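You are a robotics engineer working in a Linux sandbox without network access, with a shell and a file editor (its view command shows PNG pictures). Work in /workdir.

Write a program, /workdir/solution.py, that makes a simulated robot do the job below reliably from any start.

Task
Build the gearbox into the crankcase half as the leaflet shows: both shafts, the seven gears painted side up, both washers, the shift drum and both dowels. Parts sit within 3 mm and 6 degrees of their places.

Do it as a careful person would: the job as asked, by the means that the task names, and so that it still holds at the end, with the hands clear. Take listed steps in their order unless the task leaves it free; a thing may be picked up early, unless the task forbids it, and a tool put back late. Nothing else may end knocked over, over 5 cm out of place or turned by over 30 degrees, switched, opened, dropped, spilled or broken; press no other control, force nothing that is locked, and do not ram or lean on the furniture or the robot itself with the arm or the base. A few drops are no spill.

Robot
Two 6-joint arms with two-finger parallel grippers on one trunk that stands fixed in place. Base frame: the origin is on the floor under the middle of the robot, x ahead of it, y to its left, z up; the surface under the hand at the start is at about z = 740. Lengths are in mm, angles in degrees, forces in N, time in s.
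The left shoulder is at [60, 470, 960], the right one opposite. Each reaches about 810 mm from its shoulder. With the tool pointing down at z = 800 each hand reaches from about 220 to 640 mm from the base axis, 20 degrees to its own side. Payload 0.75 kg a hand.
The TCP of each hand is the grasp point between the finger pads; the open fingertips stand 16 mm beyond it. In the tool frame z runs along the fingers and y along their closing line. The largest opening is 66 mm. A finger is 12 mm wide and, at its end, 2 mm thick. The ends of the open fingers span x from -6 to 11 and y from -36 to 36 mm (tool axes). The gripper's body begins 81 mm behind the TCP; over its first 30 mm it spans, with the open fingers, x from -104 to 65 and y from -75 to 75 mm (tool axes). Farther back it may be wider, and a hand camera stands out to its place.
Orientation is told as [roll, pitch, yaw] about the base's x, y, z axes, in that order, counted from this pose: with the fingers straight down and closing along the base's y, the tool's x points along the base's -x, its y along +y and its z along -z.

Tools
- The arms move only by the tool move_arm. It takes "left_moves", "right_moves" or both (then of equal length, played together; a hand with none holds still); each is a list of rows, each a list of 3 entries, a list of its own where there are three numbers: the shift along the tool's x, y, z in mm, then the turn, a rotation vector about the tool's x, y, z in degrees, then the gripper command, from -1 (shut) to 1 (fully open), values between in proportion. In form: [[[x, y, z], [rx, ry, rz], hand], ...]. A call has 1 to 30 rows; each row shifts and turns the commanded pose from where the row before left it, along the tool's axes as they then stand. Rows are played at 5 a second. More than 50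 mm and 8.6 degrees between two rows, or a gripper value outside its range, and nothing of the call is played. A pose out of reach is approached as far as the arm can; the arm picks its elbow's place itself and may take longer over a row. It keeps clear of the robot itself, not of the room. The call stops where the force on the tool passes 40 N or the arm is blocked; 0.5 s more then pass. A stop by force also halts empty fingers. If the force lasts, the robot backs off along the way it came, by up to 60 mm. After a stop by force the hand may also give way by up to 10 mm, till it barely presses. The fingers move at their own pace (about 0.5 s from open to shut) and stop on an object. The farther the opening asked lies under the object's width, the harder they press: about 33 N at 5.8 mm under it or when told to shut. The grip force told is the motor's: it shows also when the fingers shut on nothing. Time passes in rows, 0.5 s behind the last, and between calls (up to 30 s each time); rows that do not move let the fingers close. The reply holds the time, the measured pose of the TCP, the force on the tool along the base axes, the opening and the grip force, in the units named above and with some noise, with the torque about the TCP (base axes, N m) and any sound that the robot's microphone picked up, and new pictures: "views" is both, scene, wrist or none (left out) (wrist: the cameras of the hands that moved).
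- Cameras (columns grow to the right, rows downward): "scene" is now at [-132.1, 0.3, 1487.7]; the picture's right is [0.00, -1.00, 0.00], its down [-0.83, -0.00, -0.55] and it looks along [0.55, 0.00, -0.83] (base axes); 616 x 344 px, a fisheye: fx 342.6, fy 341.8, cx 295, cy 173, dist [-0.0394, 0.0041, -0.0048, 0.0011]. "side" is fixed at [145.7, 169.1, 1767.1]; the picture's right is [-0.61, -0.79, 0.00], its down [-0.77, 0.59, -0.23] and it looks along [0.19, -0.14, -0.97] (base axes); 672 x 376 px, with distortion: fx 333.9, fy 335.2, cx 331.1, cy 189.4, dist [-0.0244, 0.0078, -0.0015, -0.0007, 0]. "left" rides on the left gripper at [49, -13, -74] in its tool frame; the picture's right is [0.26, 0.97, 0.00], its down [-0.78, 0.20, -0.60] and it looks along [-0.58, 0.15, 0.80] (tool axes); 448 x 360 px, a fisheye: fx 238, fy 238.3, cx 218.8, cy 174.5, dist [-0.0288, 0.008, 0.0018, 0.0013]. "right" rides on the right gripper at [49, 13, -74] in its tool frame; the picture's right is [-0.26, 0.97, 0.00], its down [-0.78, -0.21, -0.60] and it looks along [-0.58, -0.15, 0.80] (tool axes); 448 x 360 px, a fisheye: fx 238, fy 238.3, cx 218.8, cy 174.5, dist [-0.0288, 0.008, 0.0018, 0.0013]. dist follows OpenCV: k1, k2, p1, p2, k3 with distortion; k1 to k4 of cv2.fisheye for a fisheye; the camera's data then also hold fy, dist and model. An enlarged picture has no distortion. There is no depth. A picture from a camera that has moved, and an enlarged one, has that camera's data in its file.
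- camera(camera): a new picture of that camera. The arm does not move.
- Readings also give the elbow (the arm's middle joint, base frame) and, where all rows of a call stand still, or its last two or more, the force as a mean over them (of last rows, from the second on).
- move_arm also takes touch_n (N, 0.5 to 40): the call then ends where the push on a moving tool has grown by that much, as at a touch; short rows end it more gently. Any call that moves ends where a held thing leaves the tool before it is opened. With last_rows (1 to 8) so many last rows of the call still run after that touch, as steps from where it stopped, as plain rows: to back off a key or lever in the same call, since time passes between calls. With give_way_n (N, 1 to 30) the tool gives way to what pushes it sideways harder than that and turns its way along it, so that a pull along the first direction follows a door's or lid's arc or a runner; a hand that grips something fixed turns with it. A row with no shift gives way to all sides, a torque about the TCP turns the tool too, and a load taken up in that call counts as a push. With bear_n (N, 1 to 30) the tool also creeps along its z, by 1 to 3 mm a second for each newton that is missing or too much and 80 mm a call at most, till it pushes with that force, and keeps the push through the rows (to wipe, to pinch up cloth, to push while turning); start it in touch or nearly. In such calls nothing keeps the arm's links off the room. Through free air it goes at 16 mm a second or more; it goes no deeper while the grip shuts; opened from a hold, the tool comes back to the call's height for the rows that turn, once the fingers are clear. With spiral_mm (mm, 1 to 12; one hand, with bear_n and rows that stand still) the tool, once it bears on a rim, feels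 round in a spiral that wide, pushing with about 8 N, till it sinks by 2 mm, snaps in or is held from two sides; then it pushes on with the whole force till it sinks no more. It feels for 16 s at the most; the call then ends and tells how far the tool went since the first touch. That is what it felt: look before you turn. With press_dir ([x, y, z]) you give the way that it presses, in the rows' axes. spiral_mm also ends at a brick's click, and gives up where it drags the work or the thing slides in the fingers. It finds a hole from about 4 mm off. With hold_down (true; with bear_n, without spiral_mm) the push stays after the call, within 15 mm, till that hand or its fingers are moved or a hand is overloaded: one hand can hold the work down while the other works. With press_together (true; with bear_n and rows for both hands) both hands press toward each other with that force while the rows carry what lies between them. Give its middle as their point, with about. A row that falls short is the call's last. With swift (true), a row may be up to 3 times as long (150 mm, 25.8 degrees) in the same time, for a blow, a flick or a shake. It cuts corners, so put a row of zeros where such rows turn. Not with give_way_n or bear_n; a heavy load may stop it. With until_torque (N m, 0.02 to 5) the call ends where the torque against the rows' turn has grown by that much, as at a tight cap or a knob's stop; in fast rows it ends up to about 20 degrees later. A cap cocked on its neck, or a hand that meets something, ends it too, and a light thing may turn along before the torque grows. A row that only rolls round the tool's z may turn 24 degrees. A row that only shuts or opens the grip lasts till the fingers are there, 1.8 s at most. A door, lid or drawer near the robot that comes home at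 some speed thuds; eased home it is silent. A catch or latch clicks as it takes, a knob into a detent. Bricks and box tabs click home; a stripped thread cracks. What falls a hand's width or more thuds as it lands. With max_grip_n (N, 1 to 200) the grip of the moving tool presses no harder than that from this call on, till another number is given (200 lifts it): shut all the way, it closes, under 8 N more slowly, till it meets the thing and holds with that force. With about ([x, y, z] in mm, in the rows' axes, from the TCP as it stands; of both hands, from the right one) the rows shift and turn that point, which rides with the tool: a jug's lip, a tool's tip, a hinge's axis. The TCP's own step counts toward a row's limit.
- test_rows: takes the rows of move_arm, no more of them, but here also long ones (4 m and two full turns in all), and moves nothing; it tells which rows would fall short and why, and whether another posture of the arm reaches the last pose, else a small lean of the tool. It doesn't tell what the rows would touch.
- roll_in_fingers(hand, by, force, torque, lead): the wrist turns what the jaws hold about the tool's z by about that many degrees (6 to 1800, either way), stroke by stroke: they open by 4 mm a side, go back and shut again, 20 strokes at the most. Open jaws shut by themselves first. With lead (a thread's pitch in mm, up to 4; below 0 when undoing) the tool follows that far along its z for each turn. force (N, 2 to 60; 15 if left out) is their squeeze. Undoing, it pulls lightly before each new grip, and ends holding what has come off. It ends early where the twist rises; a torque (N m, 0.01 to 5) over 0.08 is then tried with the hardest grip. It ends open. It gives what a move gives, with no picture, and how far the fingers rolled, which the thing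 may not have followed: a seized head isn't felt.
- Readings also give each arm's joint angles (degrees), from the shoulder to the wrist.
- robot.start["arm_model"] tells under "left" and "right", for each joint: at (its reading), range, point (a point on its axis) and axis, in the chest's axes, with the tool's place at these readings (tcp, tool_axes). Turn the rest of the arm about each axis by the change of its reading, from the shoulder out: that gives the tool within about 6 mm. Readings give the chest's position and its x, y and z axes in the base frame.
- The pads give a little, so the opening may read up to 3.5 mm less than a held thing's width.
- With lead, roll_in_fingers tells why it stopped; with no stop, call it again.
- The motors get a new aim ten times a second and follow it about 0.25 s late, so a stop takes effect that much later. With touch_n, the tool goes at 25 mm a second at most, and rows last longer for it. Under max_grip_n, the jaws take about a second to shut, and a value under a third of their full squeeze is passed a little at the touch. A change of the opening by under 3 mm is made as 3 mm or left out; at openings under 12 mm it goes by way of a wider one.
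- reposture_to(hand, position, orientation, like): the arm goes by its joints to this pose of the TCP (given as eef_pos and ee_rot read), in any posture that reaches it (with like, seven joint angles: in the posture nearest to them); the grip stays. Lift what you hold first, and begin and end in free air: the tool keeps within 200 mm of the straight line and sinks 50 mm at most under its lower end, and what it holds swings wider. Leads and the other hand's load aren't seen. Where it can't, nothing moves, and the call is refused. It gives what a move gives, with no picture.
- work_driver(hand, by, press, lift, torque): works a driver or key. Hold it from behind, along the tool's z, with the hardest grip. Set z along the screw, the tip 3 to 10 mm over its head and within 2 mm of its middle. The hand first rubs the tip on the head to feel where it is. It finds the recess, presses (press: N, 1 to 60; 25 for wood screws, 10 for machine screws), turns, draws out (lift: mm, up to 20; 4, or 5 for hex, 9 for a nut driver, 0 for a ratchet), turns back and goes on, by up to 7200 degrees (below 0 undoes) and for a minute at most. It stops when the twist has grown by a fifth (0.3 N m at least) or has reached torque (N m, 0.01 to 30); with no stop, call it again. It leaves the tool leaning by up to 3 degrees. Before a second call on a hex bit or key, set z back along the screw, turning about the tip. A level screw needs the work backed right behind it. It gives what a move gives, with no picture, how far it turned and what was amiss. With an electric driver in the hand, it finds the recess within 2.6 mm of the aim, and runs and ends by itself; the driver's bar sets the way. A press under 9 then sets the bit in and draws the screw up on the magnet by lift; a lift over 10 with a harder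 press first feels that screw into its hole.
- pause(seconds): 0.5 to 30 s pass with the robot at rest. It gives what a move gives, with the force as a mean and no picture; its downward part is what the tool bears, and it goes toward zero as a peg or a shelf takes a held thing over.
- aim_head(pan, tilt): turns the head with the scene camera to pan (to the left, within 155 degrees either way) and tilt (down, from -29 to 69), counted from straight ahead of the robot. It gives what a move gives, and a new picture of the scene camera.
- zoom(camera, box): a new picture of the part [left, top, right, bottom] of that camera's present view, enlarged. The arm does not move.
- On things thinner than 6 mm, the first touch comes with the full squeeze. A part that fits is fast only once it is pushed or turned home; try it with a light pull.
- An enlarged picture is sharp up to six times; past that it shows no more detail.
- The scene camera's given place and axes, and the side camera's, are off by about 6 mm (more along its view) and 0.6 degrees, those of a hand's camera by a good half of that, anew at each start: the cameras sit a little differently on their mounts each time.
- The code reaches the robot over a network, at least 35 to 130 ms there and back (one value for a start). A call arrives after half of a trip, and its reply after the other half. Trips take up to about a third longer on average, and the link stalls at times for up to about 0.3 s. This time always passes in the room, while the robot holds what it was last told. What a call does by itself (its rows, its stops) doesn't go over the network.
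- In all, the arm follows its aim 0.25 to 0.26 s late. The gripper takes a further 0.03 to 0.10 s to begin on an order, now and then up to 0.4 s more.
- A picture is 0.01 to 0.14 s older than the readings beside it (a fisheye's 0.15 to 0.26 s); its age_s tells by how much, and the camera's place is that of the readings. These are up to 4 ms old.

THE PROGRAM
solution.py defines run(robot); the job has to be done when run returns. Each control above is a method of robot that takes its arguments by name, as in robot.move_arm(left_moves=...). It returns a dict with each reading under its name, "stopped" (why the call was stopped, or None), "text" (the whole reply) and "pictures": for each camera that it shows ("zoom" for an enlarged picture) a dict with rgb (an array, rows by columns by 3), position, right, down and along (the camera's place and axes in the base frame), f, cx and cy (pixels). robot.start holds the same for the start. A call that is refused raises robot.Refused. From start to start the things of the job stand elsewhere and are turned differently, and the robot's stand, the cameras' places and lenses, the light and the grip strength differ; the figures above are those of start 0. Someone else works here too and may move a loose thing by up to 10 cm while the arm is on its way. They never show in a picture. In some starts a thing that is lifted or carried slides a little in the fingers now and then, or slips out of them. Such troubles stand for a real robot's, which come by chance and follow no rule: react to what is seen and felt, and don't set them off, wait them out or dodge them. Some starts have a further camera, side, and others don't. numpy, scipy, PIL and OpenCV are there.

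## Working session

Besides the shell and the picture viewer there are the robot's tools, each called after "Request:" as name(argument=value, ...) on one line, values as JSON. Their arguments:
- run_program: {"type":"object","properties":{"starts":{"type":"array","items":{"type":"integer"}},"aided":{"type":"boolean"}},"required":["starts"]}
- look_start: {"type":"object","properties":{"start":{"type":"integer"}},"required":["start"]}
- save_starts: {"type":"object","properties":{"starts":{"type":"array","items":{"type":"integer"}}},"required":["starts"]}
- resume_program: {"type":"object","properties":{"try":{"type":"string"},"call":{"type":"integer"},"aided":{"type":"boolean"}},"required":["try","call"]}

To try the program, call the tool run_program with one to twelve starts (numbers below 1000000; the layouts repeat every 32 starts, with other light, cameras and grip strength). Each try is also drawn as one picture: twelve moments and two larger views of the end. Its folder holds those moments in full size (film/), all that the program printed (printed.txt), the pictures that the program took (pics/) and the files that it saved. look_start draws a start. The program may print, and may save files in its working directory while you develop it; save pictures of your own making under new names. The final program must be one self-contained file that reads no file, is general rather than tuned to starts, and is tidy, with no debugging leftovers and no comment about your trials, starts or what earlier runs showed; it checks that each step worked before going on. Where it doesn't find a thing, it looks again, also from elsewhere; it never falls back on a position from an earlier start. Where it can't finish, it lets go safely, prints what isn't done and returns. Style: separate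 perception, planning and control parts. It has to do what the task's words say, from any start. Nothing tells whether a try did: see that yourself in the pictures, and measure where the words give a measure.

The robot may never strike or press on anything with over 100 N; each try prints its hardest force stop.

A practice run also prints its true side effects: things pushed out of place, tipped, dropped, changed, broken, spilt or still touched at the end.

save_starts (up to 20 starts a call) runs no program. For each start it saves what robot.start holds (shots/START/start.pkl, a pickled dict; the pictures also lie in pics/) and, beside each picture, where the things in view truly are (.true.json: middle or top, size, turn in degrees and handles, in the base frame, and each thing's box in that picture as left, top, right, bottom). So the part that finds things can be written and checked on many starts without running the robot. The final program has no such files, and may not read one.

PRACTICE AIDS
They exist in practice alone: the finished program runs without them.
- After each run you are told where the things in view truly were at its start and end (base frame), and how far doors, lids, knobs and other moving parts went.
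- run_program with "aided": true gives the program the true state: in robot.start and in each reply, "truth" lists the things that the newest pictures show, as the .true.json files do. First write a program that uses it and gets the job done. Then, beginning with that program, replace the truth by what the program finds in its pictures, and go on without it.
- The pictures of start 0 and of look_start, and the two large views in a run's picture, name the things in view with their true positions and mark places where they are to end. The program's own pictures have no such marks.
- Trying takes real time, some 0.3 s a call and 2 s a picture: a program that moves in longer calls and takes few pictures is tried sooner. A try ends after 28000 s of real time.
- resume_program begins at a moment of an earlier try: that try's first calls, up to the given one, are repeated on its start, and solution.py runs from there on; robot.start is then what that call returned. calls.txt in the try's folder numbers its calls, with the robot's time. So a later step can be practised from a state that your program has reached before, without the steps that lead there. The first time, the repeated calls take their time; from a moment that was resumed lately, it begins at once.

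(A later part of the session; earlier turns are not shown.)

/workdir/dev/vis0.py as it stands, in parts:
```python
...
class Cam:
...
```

View /workdir/view/a.png

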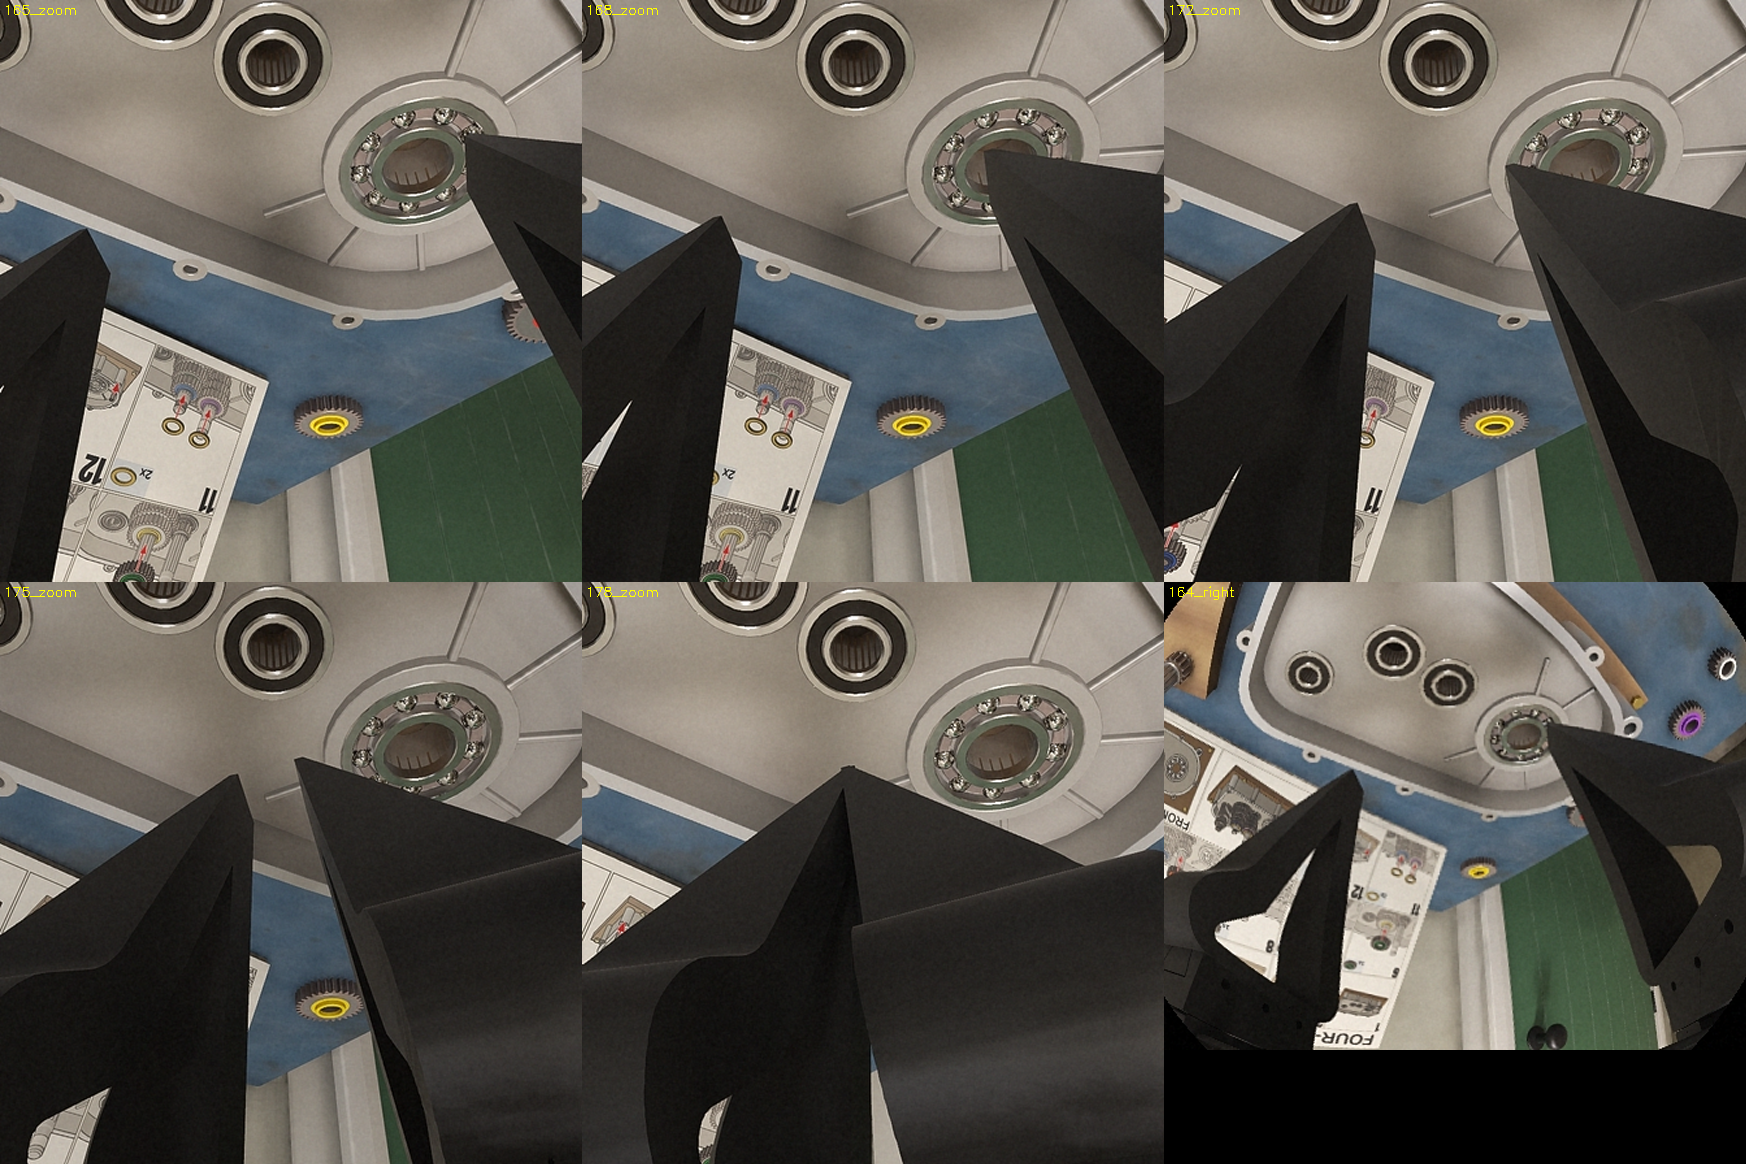

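View /workdir/view/b.png

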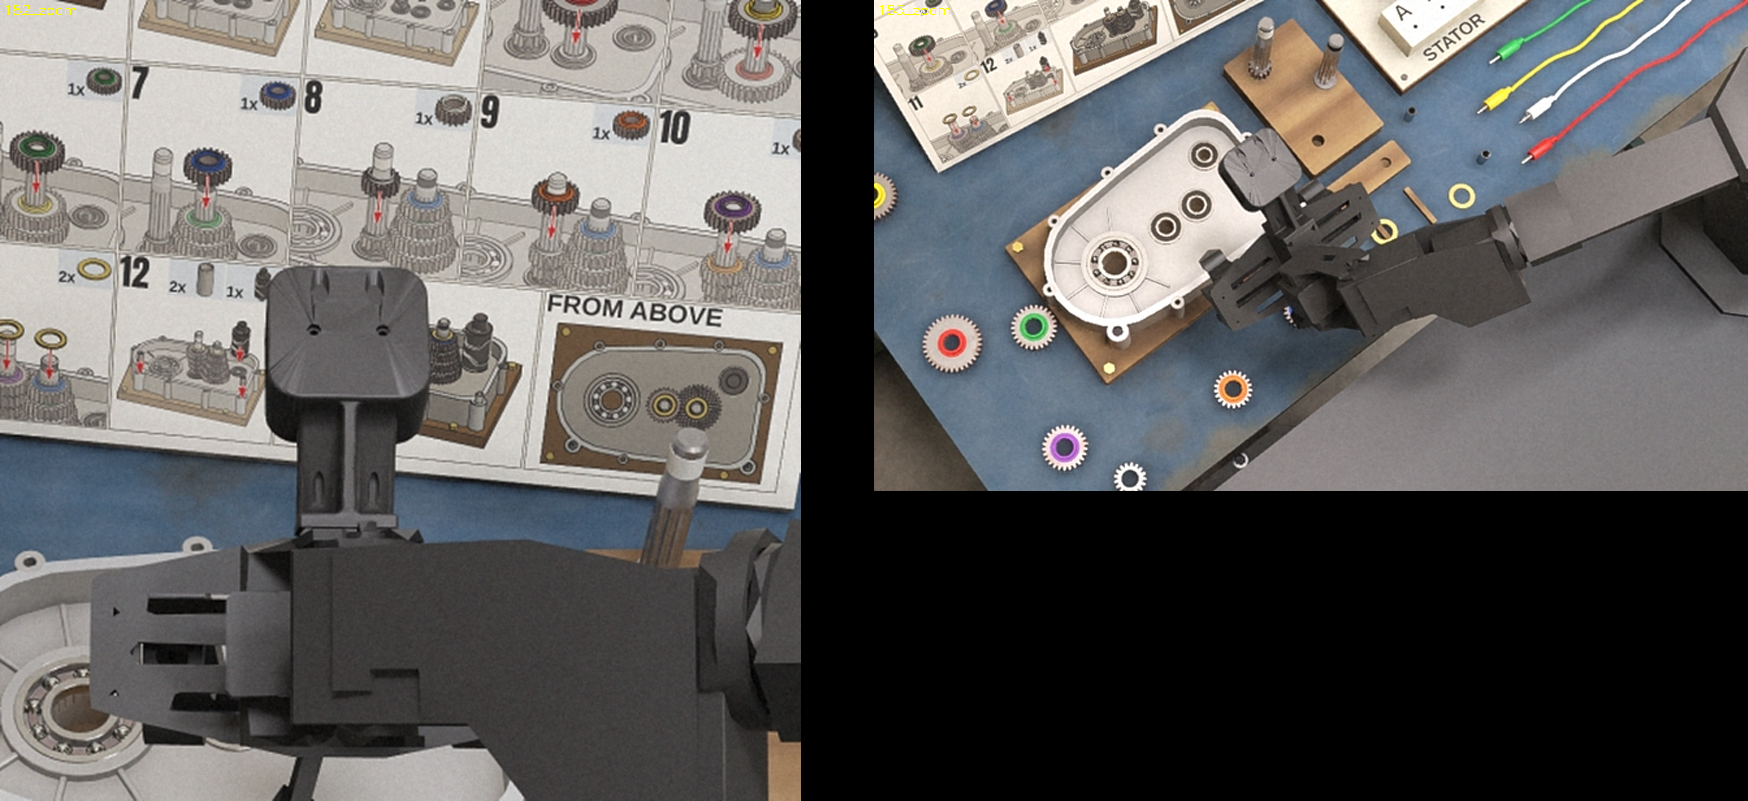

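```bash
cd /workdir; cat > dev/t7.py <<'E'
import sys; sys.path.insert(0,'dev')
from ba import *
from scipy.optimize import least_squares
np.set_printoptions(linewidth=200,suppress=True,precision=2)
groups,keys,x,A,base,T,B,tag,rim,inw=pickle.load(open('dev/ba1.pkl','rb'))
P=base+A@x; O=np.array([415.26,-16.26])
def segd(poly,Q):
    a=poly;b=np.roll(poly,-1,0);d=b-a;t=np.clip(((Q[:,None]-a)*d).sum(2)/(d*d).sum(1),0,1)
    return np.linalg.norm(Q[:,None]-a-t[...,None]*d,axis=2).min(1)
Qi=P[tag=='ri',:2]-O; Qo=P[tag=='ro',:2]-O
def offs(poly,w):
    d=np.roll(poly,-1,0)-poly; n=np.stack([-d[:,1],d[:,0]],1)/np.linalg.norm(d,axis=1)[:,None]; n*=np.sign((n*poly).sum(1))[:,None]
    m=n+np.roll(n,1,0); return poly+w*m/(m*n).sum(1)[:,None]
for eps in(0.25,0.35):
    poly=cv2.approxPolyDP((Qi*100).astype(np.int32)[:,None],eps*100,True)[:,0]/100.
    f=lambda v: np.r_[segd(v[1:].reshape(-1,2),Qi),segd(offs(v[1:].reshape(-1,2),v[0]),Qo),(v[1:]-poly.ravel())*0.02]
    s=least_squares(f,np.r_[7,poly.ravel()],loss='soft_l1',f_scale=0.1); r=f(s.x)
    print(len(poly),s.x[0],np.percentile(r[:len(Qi)],[50,90,100]),np.percentile(r[len(Qi):len(Qi)+len(Qo)],[50,90,100])); print(np.round(s.x[1:].reshape(-1,2),1).tolist())
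X=dict(zip(keys,x))
for n in 'A B C D E f1 f2 dL dR big cnt drum rack dh1 dh2'.split(): print(n,np.round([X[n+'x']-O[0],X[n+'y']-O[1]],2),end='; ')
# scene fits for the 32 layouts
import json,glob
use=np.array([t.split(':')[0] in 'A B C D E f1 f2 dL dR big cnt drum main ro'.split() for t in tag])
print()
for i in range(32):
    s=pickle.load(open(f'shots/{i}/start.pkl','rb')); c=Cam(s['pictures']['side']) if 'side' in s['pictures'] else None
    print(i,c is not None,end='; ')
E
python3 dev/t7.py
```

```text
35 6.511639381418499 [0.06 0.23 1.17] [0.11 0.35 1.53]
[[14.9, 124.0], [19.4, 122.5], [31.6, 117.0], [42.9, 108.1], [45.6, 105.1], [53.9, 93.7], [59.8, 78.8], [62.2, 59.6], [67.6, 7.0], [71.3, -76.3], [71.1, -85.5], [66.7, -94.5], [63.6, -101.0], [61.4, -101.0], [55.9, -106.5], [47.0, -109.1], [38.5, -109.9], [-40.9, -109.7], [-48.3, -108.9], [-54.1, -105.7], [-57.8, -102.7], [-60.0, -100.4], [-64.2, -94.9], [-67.3, -89.1], [-67.4, -81.6], [-65.5, 25.0], [-61.8, 61.9], [-59.5, 79.6], [-54.3, 91.7], [-52.4, 95.1], [-43.4, 107.5], [-30.9, 117.4], [-17.5, 123.1], [-13.9, 124.1], [1.3, 125.9]]
32 6.513626636433953 [0.06 0.23 1.21] [0.11 0.36 1.55]
[[14.9, 124.0], [19.4, 122.5], [31.6, 117.0], [42.9, 108.1], [45.6, 105.1], [53.9, 93.7], [59.8, 78.8], [62.2, 59.6], [67.6, 7.0], [71.3, -76.3], [71.2, -82.6], [67.2, -96.7], [63.1, -99.4], [56.0, -106.5], [47.0, -109.1], [38.5, -109.9], [-40.9, -109.7], [-48.3, -108.9], [-54.1, -105.7], [-59.3, -101.6], [-63.3, -96.1], [-67.3, -89.1], [-67.4, -81.5], [-65.5, 25.0], [-61.8, 61.9], [-59.4, 79.7], [-53.5, 93.6], [-43.4, 107.5], [-30.9, 117.4], [-17.5, 123.1], [-13.1, 124.2], [1.4, 125.9]]
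A [ 12.02 132.38]; B [66.14 88.16]; C [75.22 16.02]; D [ 80.03 -54.04]; E [  19.96 -118.19]; f1 [-73.24  41.05]; f2 [-76.18 -39.  ]; dL [-61.16 104.1 ]; dR [ -68.2  -111.11]; big [ 0.04 64.13]; cnt [  0.01 -38.8 ]; drum [ 38.04 -78.05]; rack [ -15.11 -188.82]; dh1 [ -75.21 -183.84]; dh2 [ -75.2 -233.8]; 
0 True; 1 True; 2 True; 3 True; 4 True; 5 True; 6 True; 7 True; 8 True; 9 True; 10 True; 11 True; 12 True; 13 True; 14 True; 15 True; 16 True; 17 True; 18 True; 19 True; 20 True; 21 True; 22 True; 23 True; 24 True; 25 True; 26 True; 27 True; 28 True; 29 True; 30 True; 31 True; 
```

View /workdir/view/mont1.png

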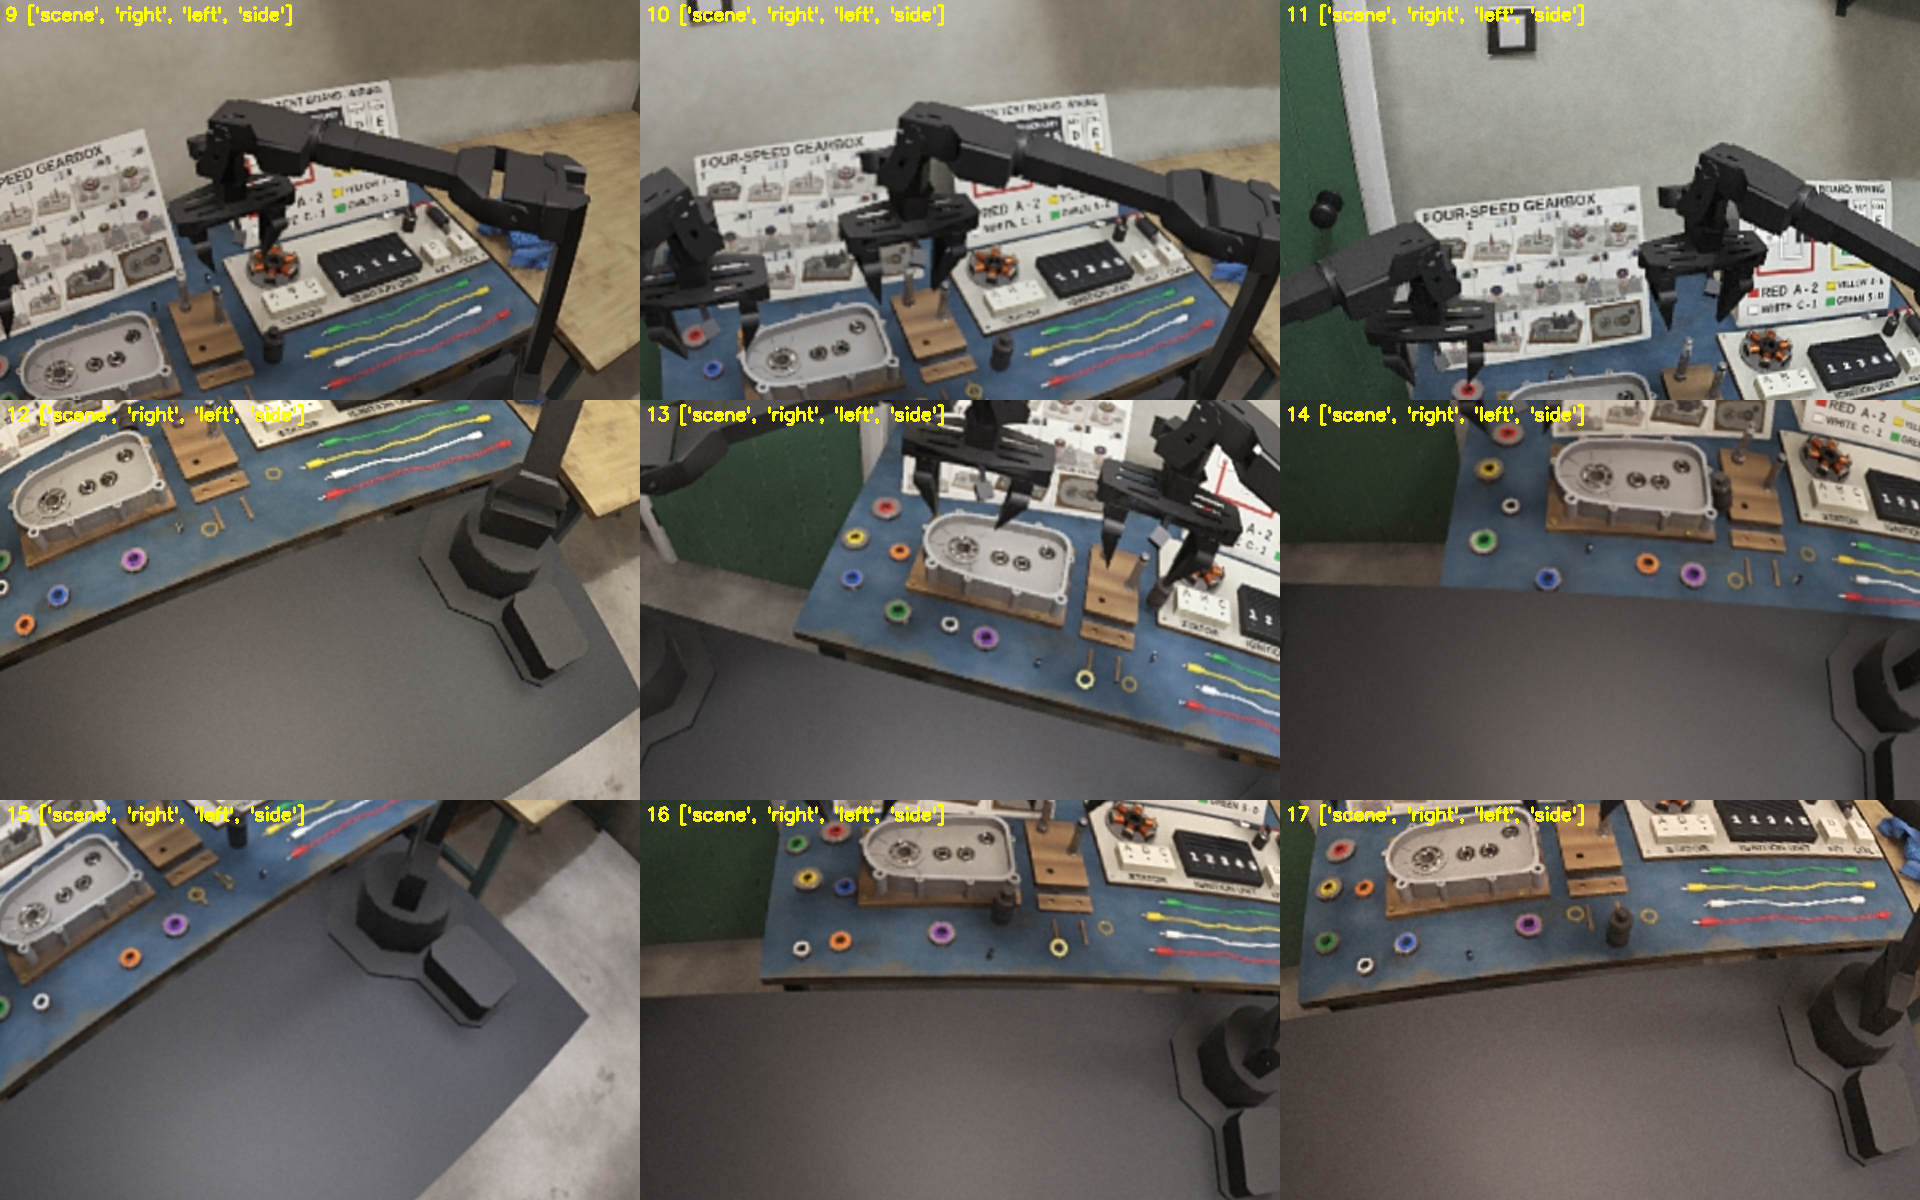

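```bash
cd /workdir; ls; ls dev view runs; cat dev/kin.py; cat dev/xbase.py
```

```text
dev
pics
runs
shots
solution.py
start0
view
dev:
ba.py
ba0.pkl
ba1.pkl
boot.pkl
exp1.py
exp2.py
exp3.py
kin.py
mont.py
mt.py
t1.py
t2.py
t3.py
t4.py
t5.py
t6.py
t7.py
truths.py
vis0.py
xbase.py

runs:
003_start0
004_start0
005_start0
005_start32
006_start0

view:
a.png
b.png
c.png
mont0.png
mont1.png
mont2.png
mont3.png
o1.png
v0.png
v1.png
v2.png
v7.png
import numpy as np
from scipy.spatial.transform import Rotation as Rot
R0=np.diag([-1.,1,-1])
def rot(rpy): return Rot.from_euler('xyz',rpy,degrees=True).as_matrix()@R0
def rx(a): c,s=np.cos(a),np.sin(a); return np.array([[1,0,0],[0,c,-s],[0,s,c]])
def ry(a): c,s=np.cos(a),np.sin(a); return np.array([[c,0,s],[0,1,0],[-s,0,c]])
def rz(a): c,s=np.cos(a),np.sin(a); return np.array([[c,-s,0],[s,c,0],[0,0,1]])
SG={'left':1,'right':-1}
UP=np.array([59.55,0,300.]); FORE=300.; HAND=199.7
def fk(h,q6,frames=False):
    s=SG[h]; q=np.radians(q6)
    S=np.array([60,470.*s,960]); R1=rz(-s*q[0]); R2=R1@ry(q[1]); E=S+R2@UP
    R3=R2@ry(q[2]); W=E+R3[:,2]*FORE; R4=R3@rz(-s*q[3]); R5=R4@ry(q[4]); R6=R5@rz(-s*q[5])
    p=W+R6[:,2]*HAND
    if frames:
        ax=np.array([-s*np.array([0,0,1.]),R1[:,1],R1[:,1],-s*R3[:,2],R4[:,1],-s*R5[:,2]])
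        return p,R6,ax,np.array([S,S,E,E,W,W])
    return p,R6
def ik(h,p,R):
    s=SG[h]; W=np.asarray(p)-R[:,2]*HAND-np.array([60,470.*s,960])
    az=np.arctan2(W[1],W[0]); r=np.hypot(W[0],W[1]); d=np.hypot(r,W[2]); L=np.linalg.norm(UP); off=np.arctan2(UP[0],UP[2])
    c=(d*d-L*L-FORE**2)/(2*L*FORE)
    if abs(c)>1: return None
    b=np.arccos(c); a=np.arctan2(r,W[2])-np.arctan2(FORE*np.sin(b),L+FORE*np.cos(b))
    q2=a-off;q3=b+off
    M=(rz(az)@ry(q2+q3)).T@R
    q5=np.arccos(np.clip(M[2,2],-1,1)); q4=np.arctan2(M[1,2],M[0,2]); q6=np.arctan2(M[2,1],-M[2,0])
    return np.degrees([-s*az,q2,q3,-s*q4,q5,-s*q6])
def j6(r,h): q=r[h+'_joint angles']; return np.array([q[0],q[1],q[3],q[4],q[5],q[6]])
def tool(az,tilt,flip=False):
    R=rz(np.radians(az))@ry(np.radians(-tilt))@R0
    return R@rz(np.pi) if flip else R
def azim(h,p): return np.degrees(np.arctan2(p[1]-470*SG[h],p[0]-60))
import numpy as np, pickle, time, cv2
from scipy.spatial.transform import Rotation as Rot
R0=np.diag([-1.,1,-1])
def rot(rpy): return Rot.from_euler('xyz',rpy,degrees=True).as_matrix()@R0
LOGF=open('trace.txt','w')
class X:
    def __init__(s,robot):
        s.robot=robot; s.last=robot.start; s.log=[('start',{},robot.start)]
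        s.cmd={h:(np.array(s.last[h+'_eef_pos']),rot(s.last[h+'_ee_rot'])) for h in ('left','right')}
        s.g={'left':1,'right':1}
    def call(s,name,**k):
        r=getattr(s.robot,name)(**k)
        s.log.append((name,k,dict(r,cmd=dict(s.cmd),last={a:b for a,b in s.last.items() if a not in('pictures','truth','arm_model')})))
        if 'left_eef_pos' in r: s.last=r
        return r
    def pose(s,h): return np.array(s.last[h+'_eef_pos']),rot(s.last[h+'_ee_rot'])
    def sync(s,h): s.cmd[h]=s.pose(h)
    def go(s,hand,p,R=None,g=None,step=45,still=0,**k):
        p=np.array(p,float)
        p0,Ra=s.cmd[hand]
        if R is None: R=Ra
        if g is None: g=s.g[hand]
        s.g[hand]=g
        dr=Rot.from_matrix(Ra.T@R).as_rotvec()
        n=int(max(1,np.ceil(np.linalg.norm(p-p0)/step),np.ceil(np.degrees(np.linalg.norm(dr))/8)))
        rows=[];Rc=Ra
        for i in range(n):
            rows.append([(Rc.T@(p-p0)/n).tolist(),np.degrees(dr/n).tolist(),g])
            Rc=Rc@Rot.from_rotvec(dr/n).as_matrix()
        rows+=[[[0,0,0],[0,0,0],g]]*still
        while rows:
            r=s.call('move_arm',**{hand+'_moves':rows[:30]},**k); rows=rows[30:]
            if r['stopped']: break
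        s.cmd[hand]=(p,R)
        s.show(hand,'go')
        if r['stopped']: print('   STOPPED',r['stopped'])
        return r
    def show(s,h,tag=''):
        r=s.last
        print(file=LOGF,*[f"{len(s.log)-1:3d} {tag} t={r['time_s']} {h} cmd={np.round(s.cmd[h][0],1)} pos={r[h+'_eef_pos']} rot={r[h+'_ee_rot']} F={r[h+'_wrist_force']} w={r[h+'_width']} gf={r[h+'_grip_force']}"]); LOGF.flush()
    def save(s,name='log.pkl'):
        pickle.dump(s.log,open(name,'wb'))
    def goj(s,hand,p,R,g=None,**k):
        """joint-space line"""
        if g is None: g=s.g[hand]
        s.g[hand]=g
        pa,Ra=s.cmd[hand]; qa=ik(hand,pa,Ra); qb=ik(hand,p,R)
        assert qb is not None and qb[2]>17 and qb[4]<124 and abs(qb[5])<173 and qb[1]<69,qb
        n=1
        while True:
            P=[fk(hand,qa+(qb-qa)*i/n) for i in range(n+1)]
            rows=[[(P[i][1].T@(P[i+1][0]-P[i][0])).tolist(),np.degrees(Rot.from_matrix(P[i][1].T@P[i+1][1]).as_rotvec()).tolist(),g] for i in range(n)]
            if max(np.linalg.norm(r[0]) for r in rows)<45 and max(np.linalg.norm(r[1]) for r in rows)<8.4: break
            n+=1
        while rows:
            r=s.call('move_arm',**{hand+'_moves':rows[:30]},**k); rows=rows[30:]
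            if r['stopped']: print('   STOPPED',r['stopped']); break
            if 'out of reach' in r['text']: print('   REACH')
        s.cmd[hand]=(np.array(p,float),R); s.show(hand,'goj')
        return r
def feas(h,p,R):
    q=ik(h,p,R); return q is not None and q[2]>19 and q[4]<122 and abs(q[5])<170 and q[1]<67 and abs(q[3])<150
```

```bash
cd /workdir; cat dev/vis0.py; cat dev/ba.py; cat dev/t5.py; cat dev/exp3.py; cat dev/truths.py; cat dev/mt.py
```

```text
import numpy as np, cv2, pickle
from kin import *
class Cam:
    def __init__(s,pic):
        s.rgb=pic['rgb']; s.p=np.array(pic['position'],float)
        R=np.stack([pic['right'],pic['down'],pic['along']],1); u,_,vt=np.linalg.svd(R); s.R=u@vt
        s.f=np.array([pic['f'],pic.get('fy',pic['f'])]); s.c=np.array([pic['cx'],pic['cy']]); s.k=pic.get('dist'); s.model=pic.get('model')
        s.gray=cv2.cvtColor(s.rgb,cv2.COLOR_RGB2GRAY).astype(np.float32)
        s.p0=s.p.copy(); s.R0=s.R.copy()
    def pix(s,X):
        if s.model=='fisheye':
            r=np.hypot(X[...,0],X[...,1])+1e-9; t=np.arctan2(r,X[...,2]); t2=t*t; k=s.k
            m=X[...,:2]*(t*(1+t2*(k[0]+t2*(k[1]+t2*(k[2]+t2*k[3]))))/r)[...,None]
        else:
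            m=X[...,:2]/np.maximum(X[...,2:],1e-3)
            if s.model=='radial':
                k=s.k;x,y=m[...,0],m[...,1];r2=x*x+y*y;a=1+r2*(k[0]+r2*(k[1]+r2*k[4]))
                m=np.stack([x*a+2*k[2]*x*y+k[3]*(r2+2*x*x),y*a+k[2]*(r2+2*y*y)+2*k[3]*x*y],-1)
        return m*s.f+s.c
    def proj(s,P): return s.pix((np.asarray(P,float)-s.p)@s.R)
    def rayc(s,uv):
        m=(np.asarray(uv,float)-s.c)/s.f
        if s.model=='fisheye':
            d=np.linalg.norm(m,axis=-1)+1e-12;t=d.copy();k=s.k
            for _ in range(8): t2=t*t; t=d/(1+t2*(k[0]+t2*(k[1]+t2*(k[2]+t2*k[3]))))
            return np.concatenate([m*(np.sin(t)/d)[...,None],np.cos(t)[...,None]],-1)
        X=np.concatenate([m,np.ones(m.shape[:-1]+(1,))],-1)
        if s.model=='radial':
            for _ in range(8): X[...,:2]+=(uv-s.pix(X))/s.f
        return X/np.linalg.norm(X,axis=-1,keepdims=True)
    def hit(s,uv,z):
        d=s.rayc(uv)@s.R.T; return s.p+d*((z-s.p[2])/d[...,2])[...,None]
def samp(img,uv):
    sh=uv.shape[:-1]; m=uv.reshape(-1,2).astype(np.float32); n=len(m); W=1024; pad=(-n)%W
    m=np.vstack([m,np.zeros((pad,2),np.float32)]).reshape(-1,W,2)
    o=cv2.remap(img,m,None,cv2.INTER_LINEAR,borderMode=cv2.BORDER_CONSTANT)
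    return o.reshape((-1,)+img.shape[2:])[:n].reshape(sh+img.shape[2:])
def ortho(cam,x0,x1,y0,y1,z,res):
    X,Y=np.meshgrid(np.arange(x1,x0,-res),np.arange(y1,y0,-res),indexing='ij')
    return samp(cam.rgb,cam.proj(np.stack([X,Y,np.full_like(X,z)],-1)))
def loadviews(f):
    L=pickle.load(open(f,'rb')); V=[]
    for i,(n,k,r) in enumerate(L):
        if n in('camera','zoom'):
            c=Cam(list(r['pictures'].values())[0]); c.name=k['camera']; c.zoom=n=='zoom'; c.r=r; c.i=i; V.append(c)
    return L,V
import sys; sys.path.insert(0,'dev')
from vis0 import *
from scipy.ndimage import gaussian_filter1d
import scipy.sparse as sp, scipy.sparse.linalg as spl
def finger_mask(cam):
    if cam.name not in('left','right'): return np.zeros(cam.gray.shape,np.uint8)
    g=cv2.GaussianBlur(cam.rgb,(0,0),1).astype(int); d=((g.max(2)<72)&(g.max(2)-g.min(2)<14)).astype(np.uint8)
    k=9 if not cam.zoom else 29
    o=cv2.morphologyEx(d,cv2.MORPH_OPEN,cv2.getStructuringElement(cv2.MORPH_ELLIPSE,(k,k)))
    return cv2.dilate(o,cv2.getStructuringElement(cv2.MORPH_ELLIPSE,(k+6,k+6)))
def normals(cam,P,T,B):
    uv=cam.proj(P); t=cam.proj(P+T*0.1)-uv; b=cam.proj(P+B*0.1)-uv
    n=np.stack([-t[:,1],t[:,0]],1); n/=np.linalg.norm(n,axis=1,keepdims=True)+1e-12
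    n*=np.sign((n*b).sum(1))[:,None]
    return uv,n
def valid(cam,P,uv,m=4):
    h,w=cam.gray.shape; X=(P-cam.p)@cam.R
    ok=(uv[:,0]>m)&(uv[:,0]<w-m-1)&(uv[:,1]>m)&(uv[:,1]<h-m-1)&(X[:,2]>0.3*np.linalg.norm(X,axis=1))
    if not hasattr(cam,'mask'): cam.mask=finger_mask(cam)
    ok[ok]=cam.mask[uv[ok,1].astype(int),uv[ok,0].astype(int)]==0
    return ok
def measure(cam,uv,n,L,minc=6):
    s=np.arange(-L-1,L+1.01,0.5); t=np.stack([-n[:,1],n[:,0]],1)
    pr=sum(samp(cam.gray,uv[:,None]+n[:,None]*s[None,:,None]+t[:,None]*k) for k in(-1,0,1))/3
    g=gaussian_filter1d(pr,1.2,axis=1,order=1)*2
    pk=(g[:,1:-1]>g[:,:-2])&(g[:,1:-1]>=g[:,2:]); sc=np.where(pk,np.minimum(g[:,1:-1],25)*np.exp(-0.5*(s[1:-1]/L*1.2)**2),0); i=sc.argmax(1)+1; r=np.arange(len(uv))
    a,b,c=g[r,i-1],g[r,i],g[r,i+1]
    off=s[i]+0.25*(a-c)/np.minimum(a-2*b+c,-1e-6)
    return off,(sc.max(1)>0)&(b>minc)&(np.abs(off)<=L)
def jac(cam,P,n):
    uv=cam.proj(P); G=np.stack([((cam.proj(P+e*0.05)-uv)*n).sum(1)/0.05 for e in np.eye(3)],1)
    return G,np.hstack([-G,-np.cross(P-cam.p,G)*np.pi/180])
def upd(cam,d): cam.p=cam.p+d[:3]; cam.R=Rot.from_rotvec(np.radians(d[3:6])).as_matrix()@cam.R
def track(cams,P,T,B,Ls=(8,6,4,3,2,2)):
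    for L in Ls:
        J=[];R=[]
        for cam in cams:
            z=max(1,cam.f[0]/330)
            uv,n=normals(cam,P,T,B); ok=valid(cam,P,uv)
            if ok.sum()<3: continue
            off,g=measure(cam,uv[ok],n[ok],L*z); J.append(jac(cam,P[ok][g],n[ok][g])[1]/z); R.append(off[g]/z)
        if not J: return 0,0
        J=np.vstack(J);R=np.concatenate(R); d=np.zeros(6)
        for it in range(6):
            w=1/(1+((R-J@d)/(L*0.3 if it>1 else L*0.6))**2)**2
            d=np.linalg.solve(J.T@(J*w[:,None])+np.diag([.02]*3+[.05]*3),J.T@(w*R))
        for cam in cams: upd(cam,d)
    e=R-J@d
    return int((np.abs(e)<0.7).sum()),len(e)
def coarse(cam,P,T,B,top=4):
    g=cv2.GaussianBlur(cam.gray,(0,0),1.5); gx=cv2.Sobel(g,5,1,0)/8; gy=cv2.Sobel(g,5,0,1)/8; m=np.hypot(gx,gy)
    G=np.dstack([gx,gy])/(m+6)[...,None]
    if not hasattr(cam,'mask'): cam.mask=finger_mask(cam)
    G[cam.mask>0]=0
    uv,n=normals(cam,P,T,B); X=(P-cam.p)@cam.R
    gr=np.array([[a,b,c] for a in np.arange(-7,7.1,.7) for b in np.arange(-7,7.1,.7) for c in np.arange(-6,6.1,2)])
    Rs=Rot.from_rotvec(np.radians(gr)).as_matrix()
    S=(samp(G,cam.pix(np.einsum('nj,kji->kni',X,Rs)))*n).sum(2); S=(np.maximum(S,0)**2).sum(1)
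    out=[]
    for k in np.argsort(-S):
        if all(np.abs(gr[k]-gr[j])[:2].max()>1.5 for j in out): out.append(k)
        if len(out)==top: break
    return [cam.R@Rs[k] for k in out]
def draw(cam,P,sc=2):
    im=cv2.resize(cam.rgb[:,:,::-1],None,fx=sc,fy=sc,interpolation=cv2.INTER_CUBIC); uv=cam.proj(P); ok=valid(cam,P,uv)
    for u in (uv[ok]+0.5)*sc-0.5: cv2.circle(im,tuple(np.round(u*16).astype(int)),12,(0,0,255),-1,cv2.LINE_AA,4)
    return im
import sys; sys.path.insert(0,'dev')
from ba import *
from scipy.optimize import least_squares
np.set_printoptions(linewidth=200,suppress=True,precision=2)
groups,keys,x,A,base,T,B,tag,rim,inw=pickle.load(open('dev/ba1.pkl','rb'))
LG={f:pickle.load(open(f'runs/{f}/log.pkl','rb')) for f in('005_start0','005_start32')}
for g in groups: g[0].r=LG[g[0].run][g[0].i-1][2]
def skew(v): return np.array([[0,-v[2],v[1]],[v[2],0,-v[0]],[-v[1],v[0],0]])
D=np.pi/180
def feats(h,v,model):
    q=j6(v.r,h); p,R,ax,pt=fk(h,q,True); c=v.p0
    Jq=np.array([np.r_[np.cross(ax[i],c-pt[i])*D,ax[i]] for i in range(6)]).T
    cols={}
    cols['mp']=np.vstack([R,np.zeros((3,3))]); cols['mr']=np.vstack([np.zeros((3,3)),R])
    cols['off']=Jq[:,:5]
    # gravity torque proxies
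    E,W=pt[2],pt[4]; S=pt[0]
    ms=[((S+E)/2,0.8,2),((E+W)/2,0.9,4),(W+R[:,2]*70,0.5,5),(W+R[:,2]*100-R[:,0]*15,0.5,6)]
    tau=np.array([sum(ax[i]@np.cross(cp-pt[i],[0,0,-9.81*m])/1000 for cp,m,k in ms if i<k) for i in range(6)])
    cols['sag']=(Jq*tau)[:,1:]
    cols['sgn']=(Jq*np.tanh(tau/0.02))[:,3:]
    cols['base']=np.hstack([np.vstack([np.eye(3),np.zeros((3,3))]),np.vstack([-skew(c-S)*D,np.eye(3)])[:,:2]])
    cols['len']=np.array([np.r_[(E-S)/306,0,0,0],np.r_[(W-E)/300,0,0,0]]).T
    cols['gain']=Jq*np.radians(q)
    cols['sin']=Jq*np.sin(np.radians(q)); cols['cos']=Jq*np.cos(np.radians(q))
    F=np.r_[np.array(v.r[h+'_wrist_force']),v.r[h+'_torque']]
    Jt=np.array([np.r_[np.cross(ax[i],p-pt[i])/1000,ax[i]] for i in range(6)]); tf=Jt@F
    cols['fr']=Jq*tf
    return [cols[m] for m in model],tau,tf
for model in (['mp','mr'],['mp','mr','off'],['mp','mr','off','sag'],['mp','mr','off','sag','base'],['mp','mr','off','sag','base','len'],['mp','mr','off','sag','base','fr'],['mp','mr','off','sag','base','sgn'],['mp','mr','off','sag','base','gain'],['mp','mr','off','sag','base','sin','cos']):
  print(model)
  for run in('005_start0','005_start32'):
    for h in('right','left'):
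        Vs=[g[0] for g in groups if g[0].run==run and g[0].name==h]
        Y=np.array([np.r_[v.p-v.p0,np.degrees(Rot.from_matrix(v.R@v.R0.T).as_rotvec())] for v in Vs])
        F=np.array([np.hstack(feats(h,v,model)[0]) for v in Vs]); W=np.array([1,1,1,4,4,4.])/0.3
        M=(F*W[:,None]).reshape(-1,F.shape[2]); y=(Y*W).ravel()
        th=np.linalg.solve(M.T@M+np.eye(M.shape[1])*0.05,M.T@y); r=Y-F@th
        print('  ',run,h,'rms',r.std(0), th if len(model) in(3,4,5) else '')
def run(robot):
    x=X(robot)
    T={t['name']:np.array(t['centre']) for t in robot.start['truth']}
    C=T['main shaft']*[1,1,0]+[-85,189,782]
    park={'left':[250,420,1000],'right':[250,-420,1000]}
    for h in park: x.goj(h,park[h],tool(azim(h,park[h]),0))
    x.call('aim_head',pan=0,tilt=50)
    h='right'
    p=C+[0,-20,150]; R=tool(azim(h,p),20); x.goj(h,p,R)
    p=C+[0,-20,100]; x.go(h,p,R)
    for i in range(6): x.call('pause',seconds=0.5); x.show(h,'pause')
    x.call('pause',seconds=5); x.show(h,'pause5')
    for d in ([1,0,0],[0,1,0],[0,0,2]):
        for sg in (1,-1,1):
            for i in range(8):
                p=p+np.array(d)*sg; x.go(h,p,R)
    for i in range(6): x.call('pause',seconds=0.5); x.show(h,'pause')
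    for d in ([0.3,0,0],[0,0.3,0]):
        for sg in (1,-1):
            for i in range(8):
                p=p+np.array(d)*sg; x.go(h,p,R)
    x.go(h,p+[0,0,60],R)
    for i in range(16):
        x.go(h,p+[0,0,55-5*i],R)
    x.go(h,p+[0,0,60],R)
    # finger views
    for h in ('right','left'):
        p=C+[-20,20*SG[h],110]; R=tool(azim(h,p),15); x.goj(h,p,R)
        for g in (1,0.4,-0.2,-0.7,-1):
            x.go(h,p,R,g=g,still=4)
            x.call('camera',camera=h)
            x.call('zoom',camera=h,box=[120,80,330,260])
        x.go(h,p,R,g=1,still=4)
        if h=='right':
            for yaw in (0,90,-90,45):
                p=np.array([330,-50,930.]); x.goj(h,p,rot([0,-35,0])@rz(np.radians(yaw)))
                x.call('zoom',camera='scene',box=[265,85,385,205])
                x.call('zoom',camera='side',box=[290,90,450,250])
        x.goj(h,park[h],tool(azim(h,park[h]),0))
    x.save()
import json,glob,pickle
for i in range(32):
    T={}
    for f in glob.glob(f'shots/{i}/pics/*.true.json'):
        for t in json.load(open(f))['things']:
            T[(t['name'],tuple(t['centre']))]=t
    s=pickle.load(open(f'shots/{i}/start.pkl','rb'))
    print(i,s['left_eef_pos'],s['right_eef_pos'],s['chest position'],s['head pan, tilt'], s['pictures']['scene']['position'])
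    print('   ', '; '.join(f"{k[0].replace(' marked gear','')} {[int(v) for v in k[1]]}"+(f" tilt{t['tilt']}" if t['tilt'] else '') for k,t in sorted(T.items())))
import sys,cv2,numpy as np
# usage: mt.py out cols scale files...
out,cols,sc=sys.argv[1],int(sys.argv[2]),float(sys.argv[3])
ims=[]
for f in sys.argv[4:]:
    im=cv2.imread(f); im=cv2.resize(im,None,fx=sc,fy=sc,interpolation=cv2.INTER_CUBIC if sc>=1 else cv2.INTER_AREA)
    cv2.putText(im,f.split('/')[-1][:-4],(3,14),0,0.45,(0,255,255),1); ims.append(im)
H=max(i.shape[0] for i in ims);W=max(i.shape[1] for i in ims)
rows=(len(ims)+cols-1)//cols
M=np.zeros((rows*H,cols*W,3),np.uint8)
for k,i in enumerate(ims): M[k//cols*H:k//cols*H+i.shape[0],k%cols*W:k%cols*W+i.shape[1]]=i
cv2.imwrite(out,M)
```

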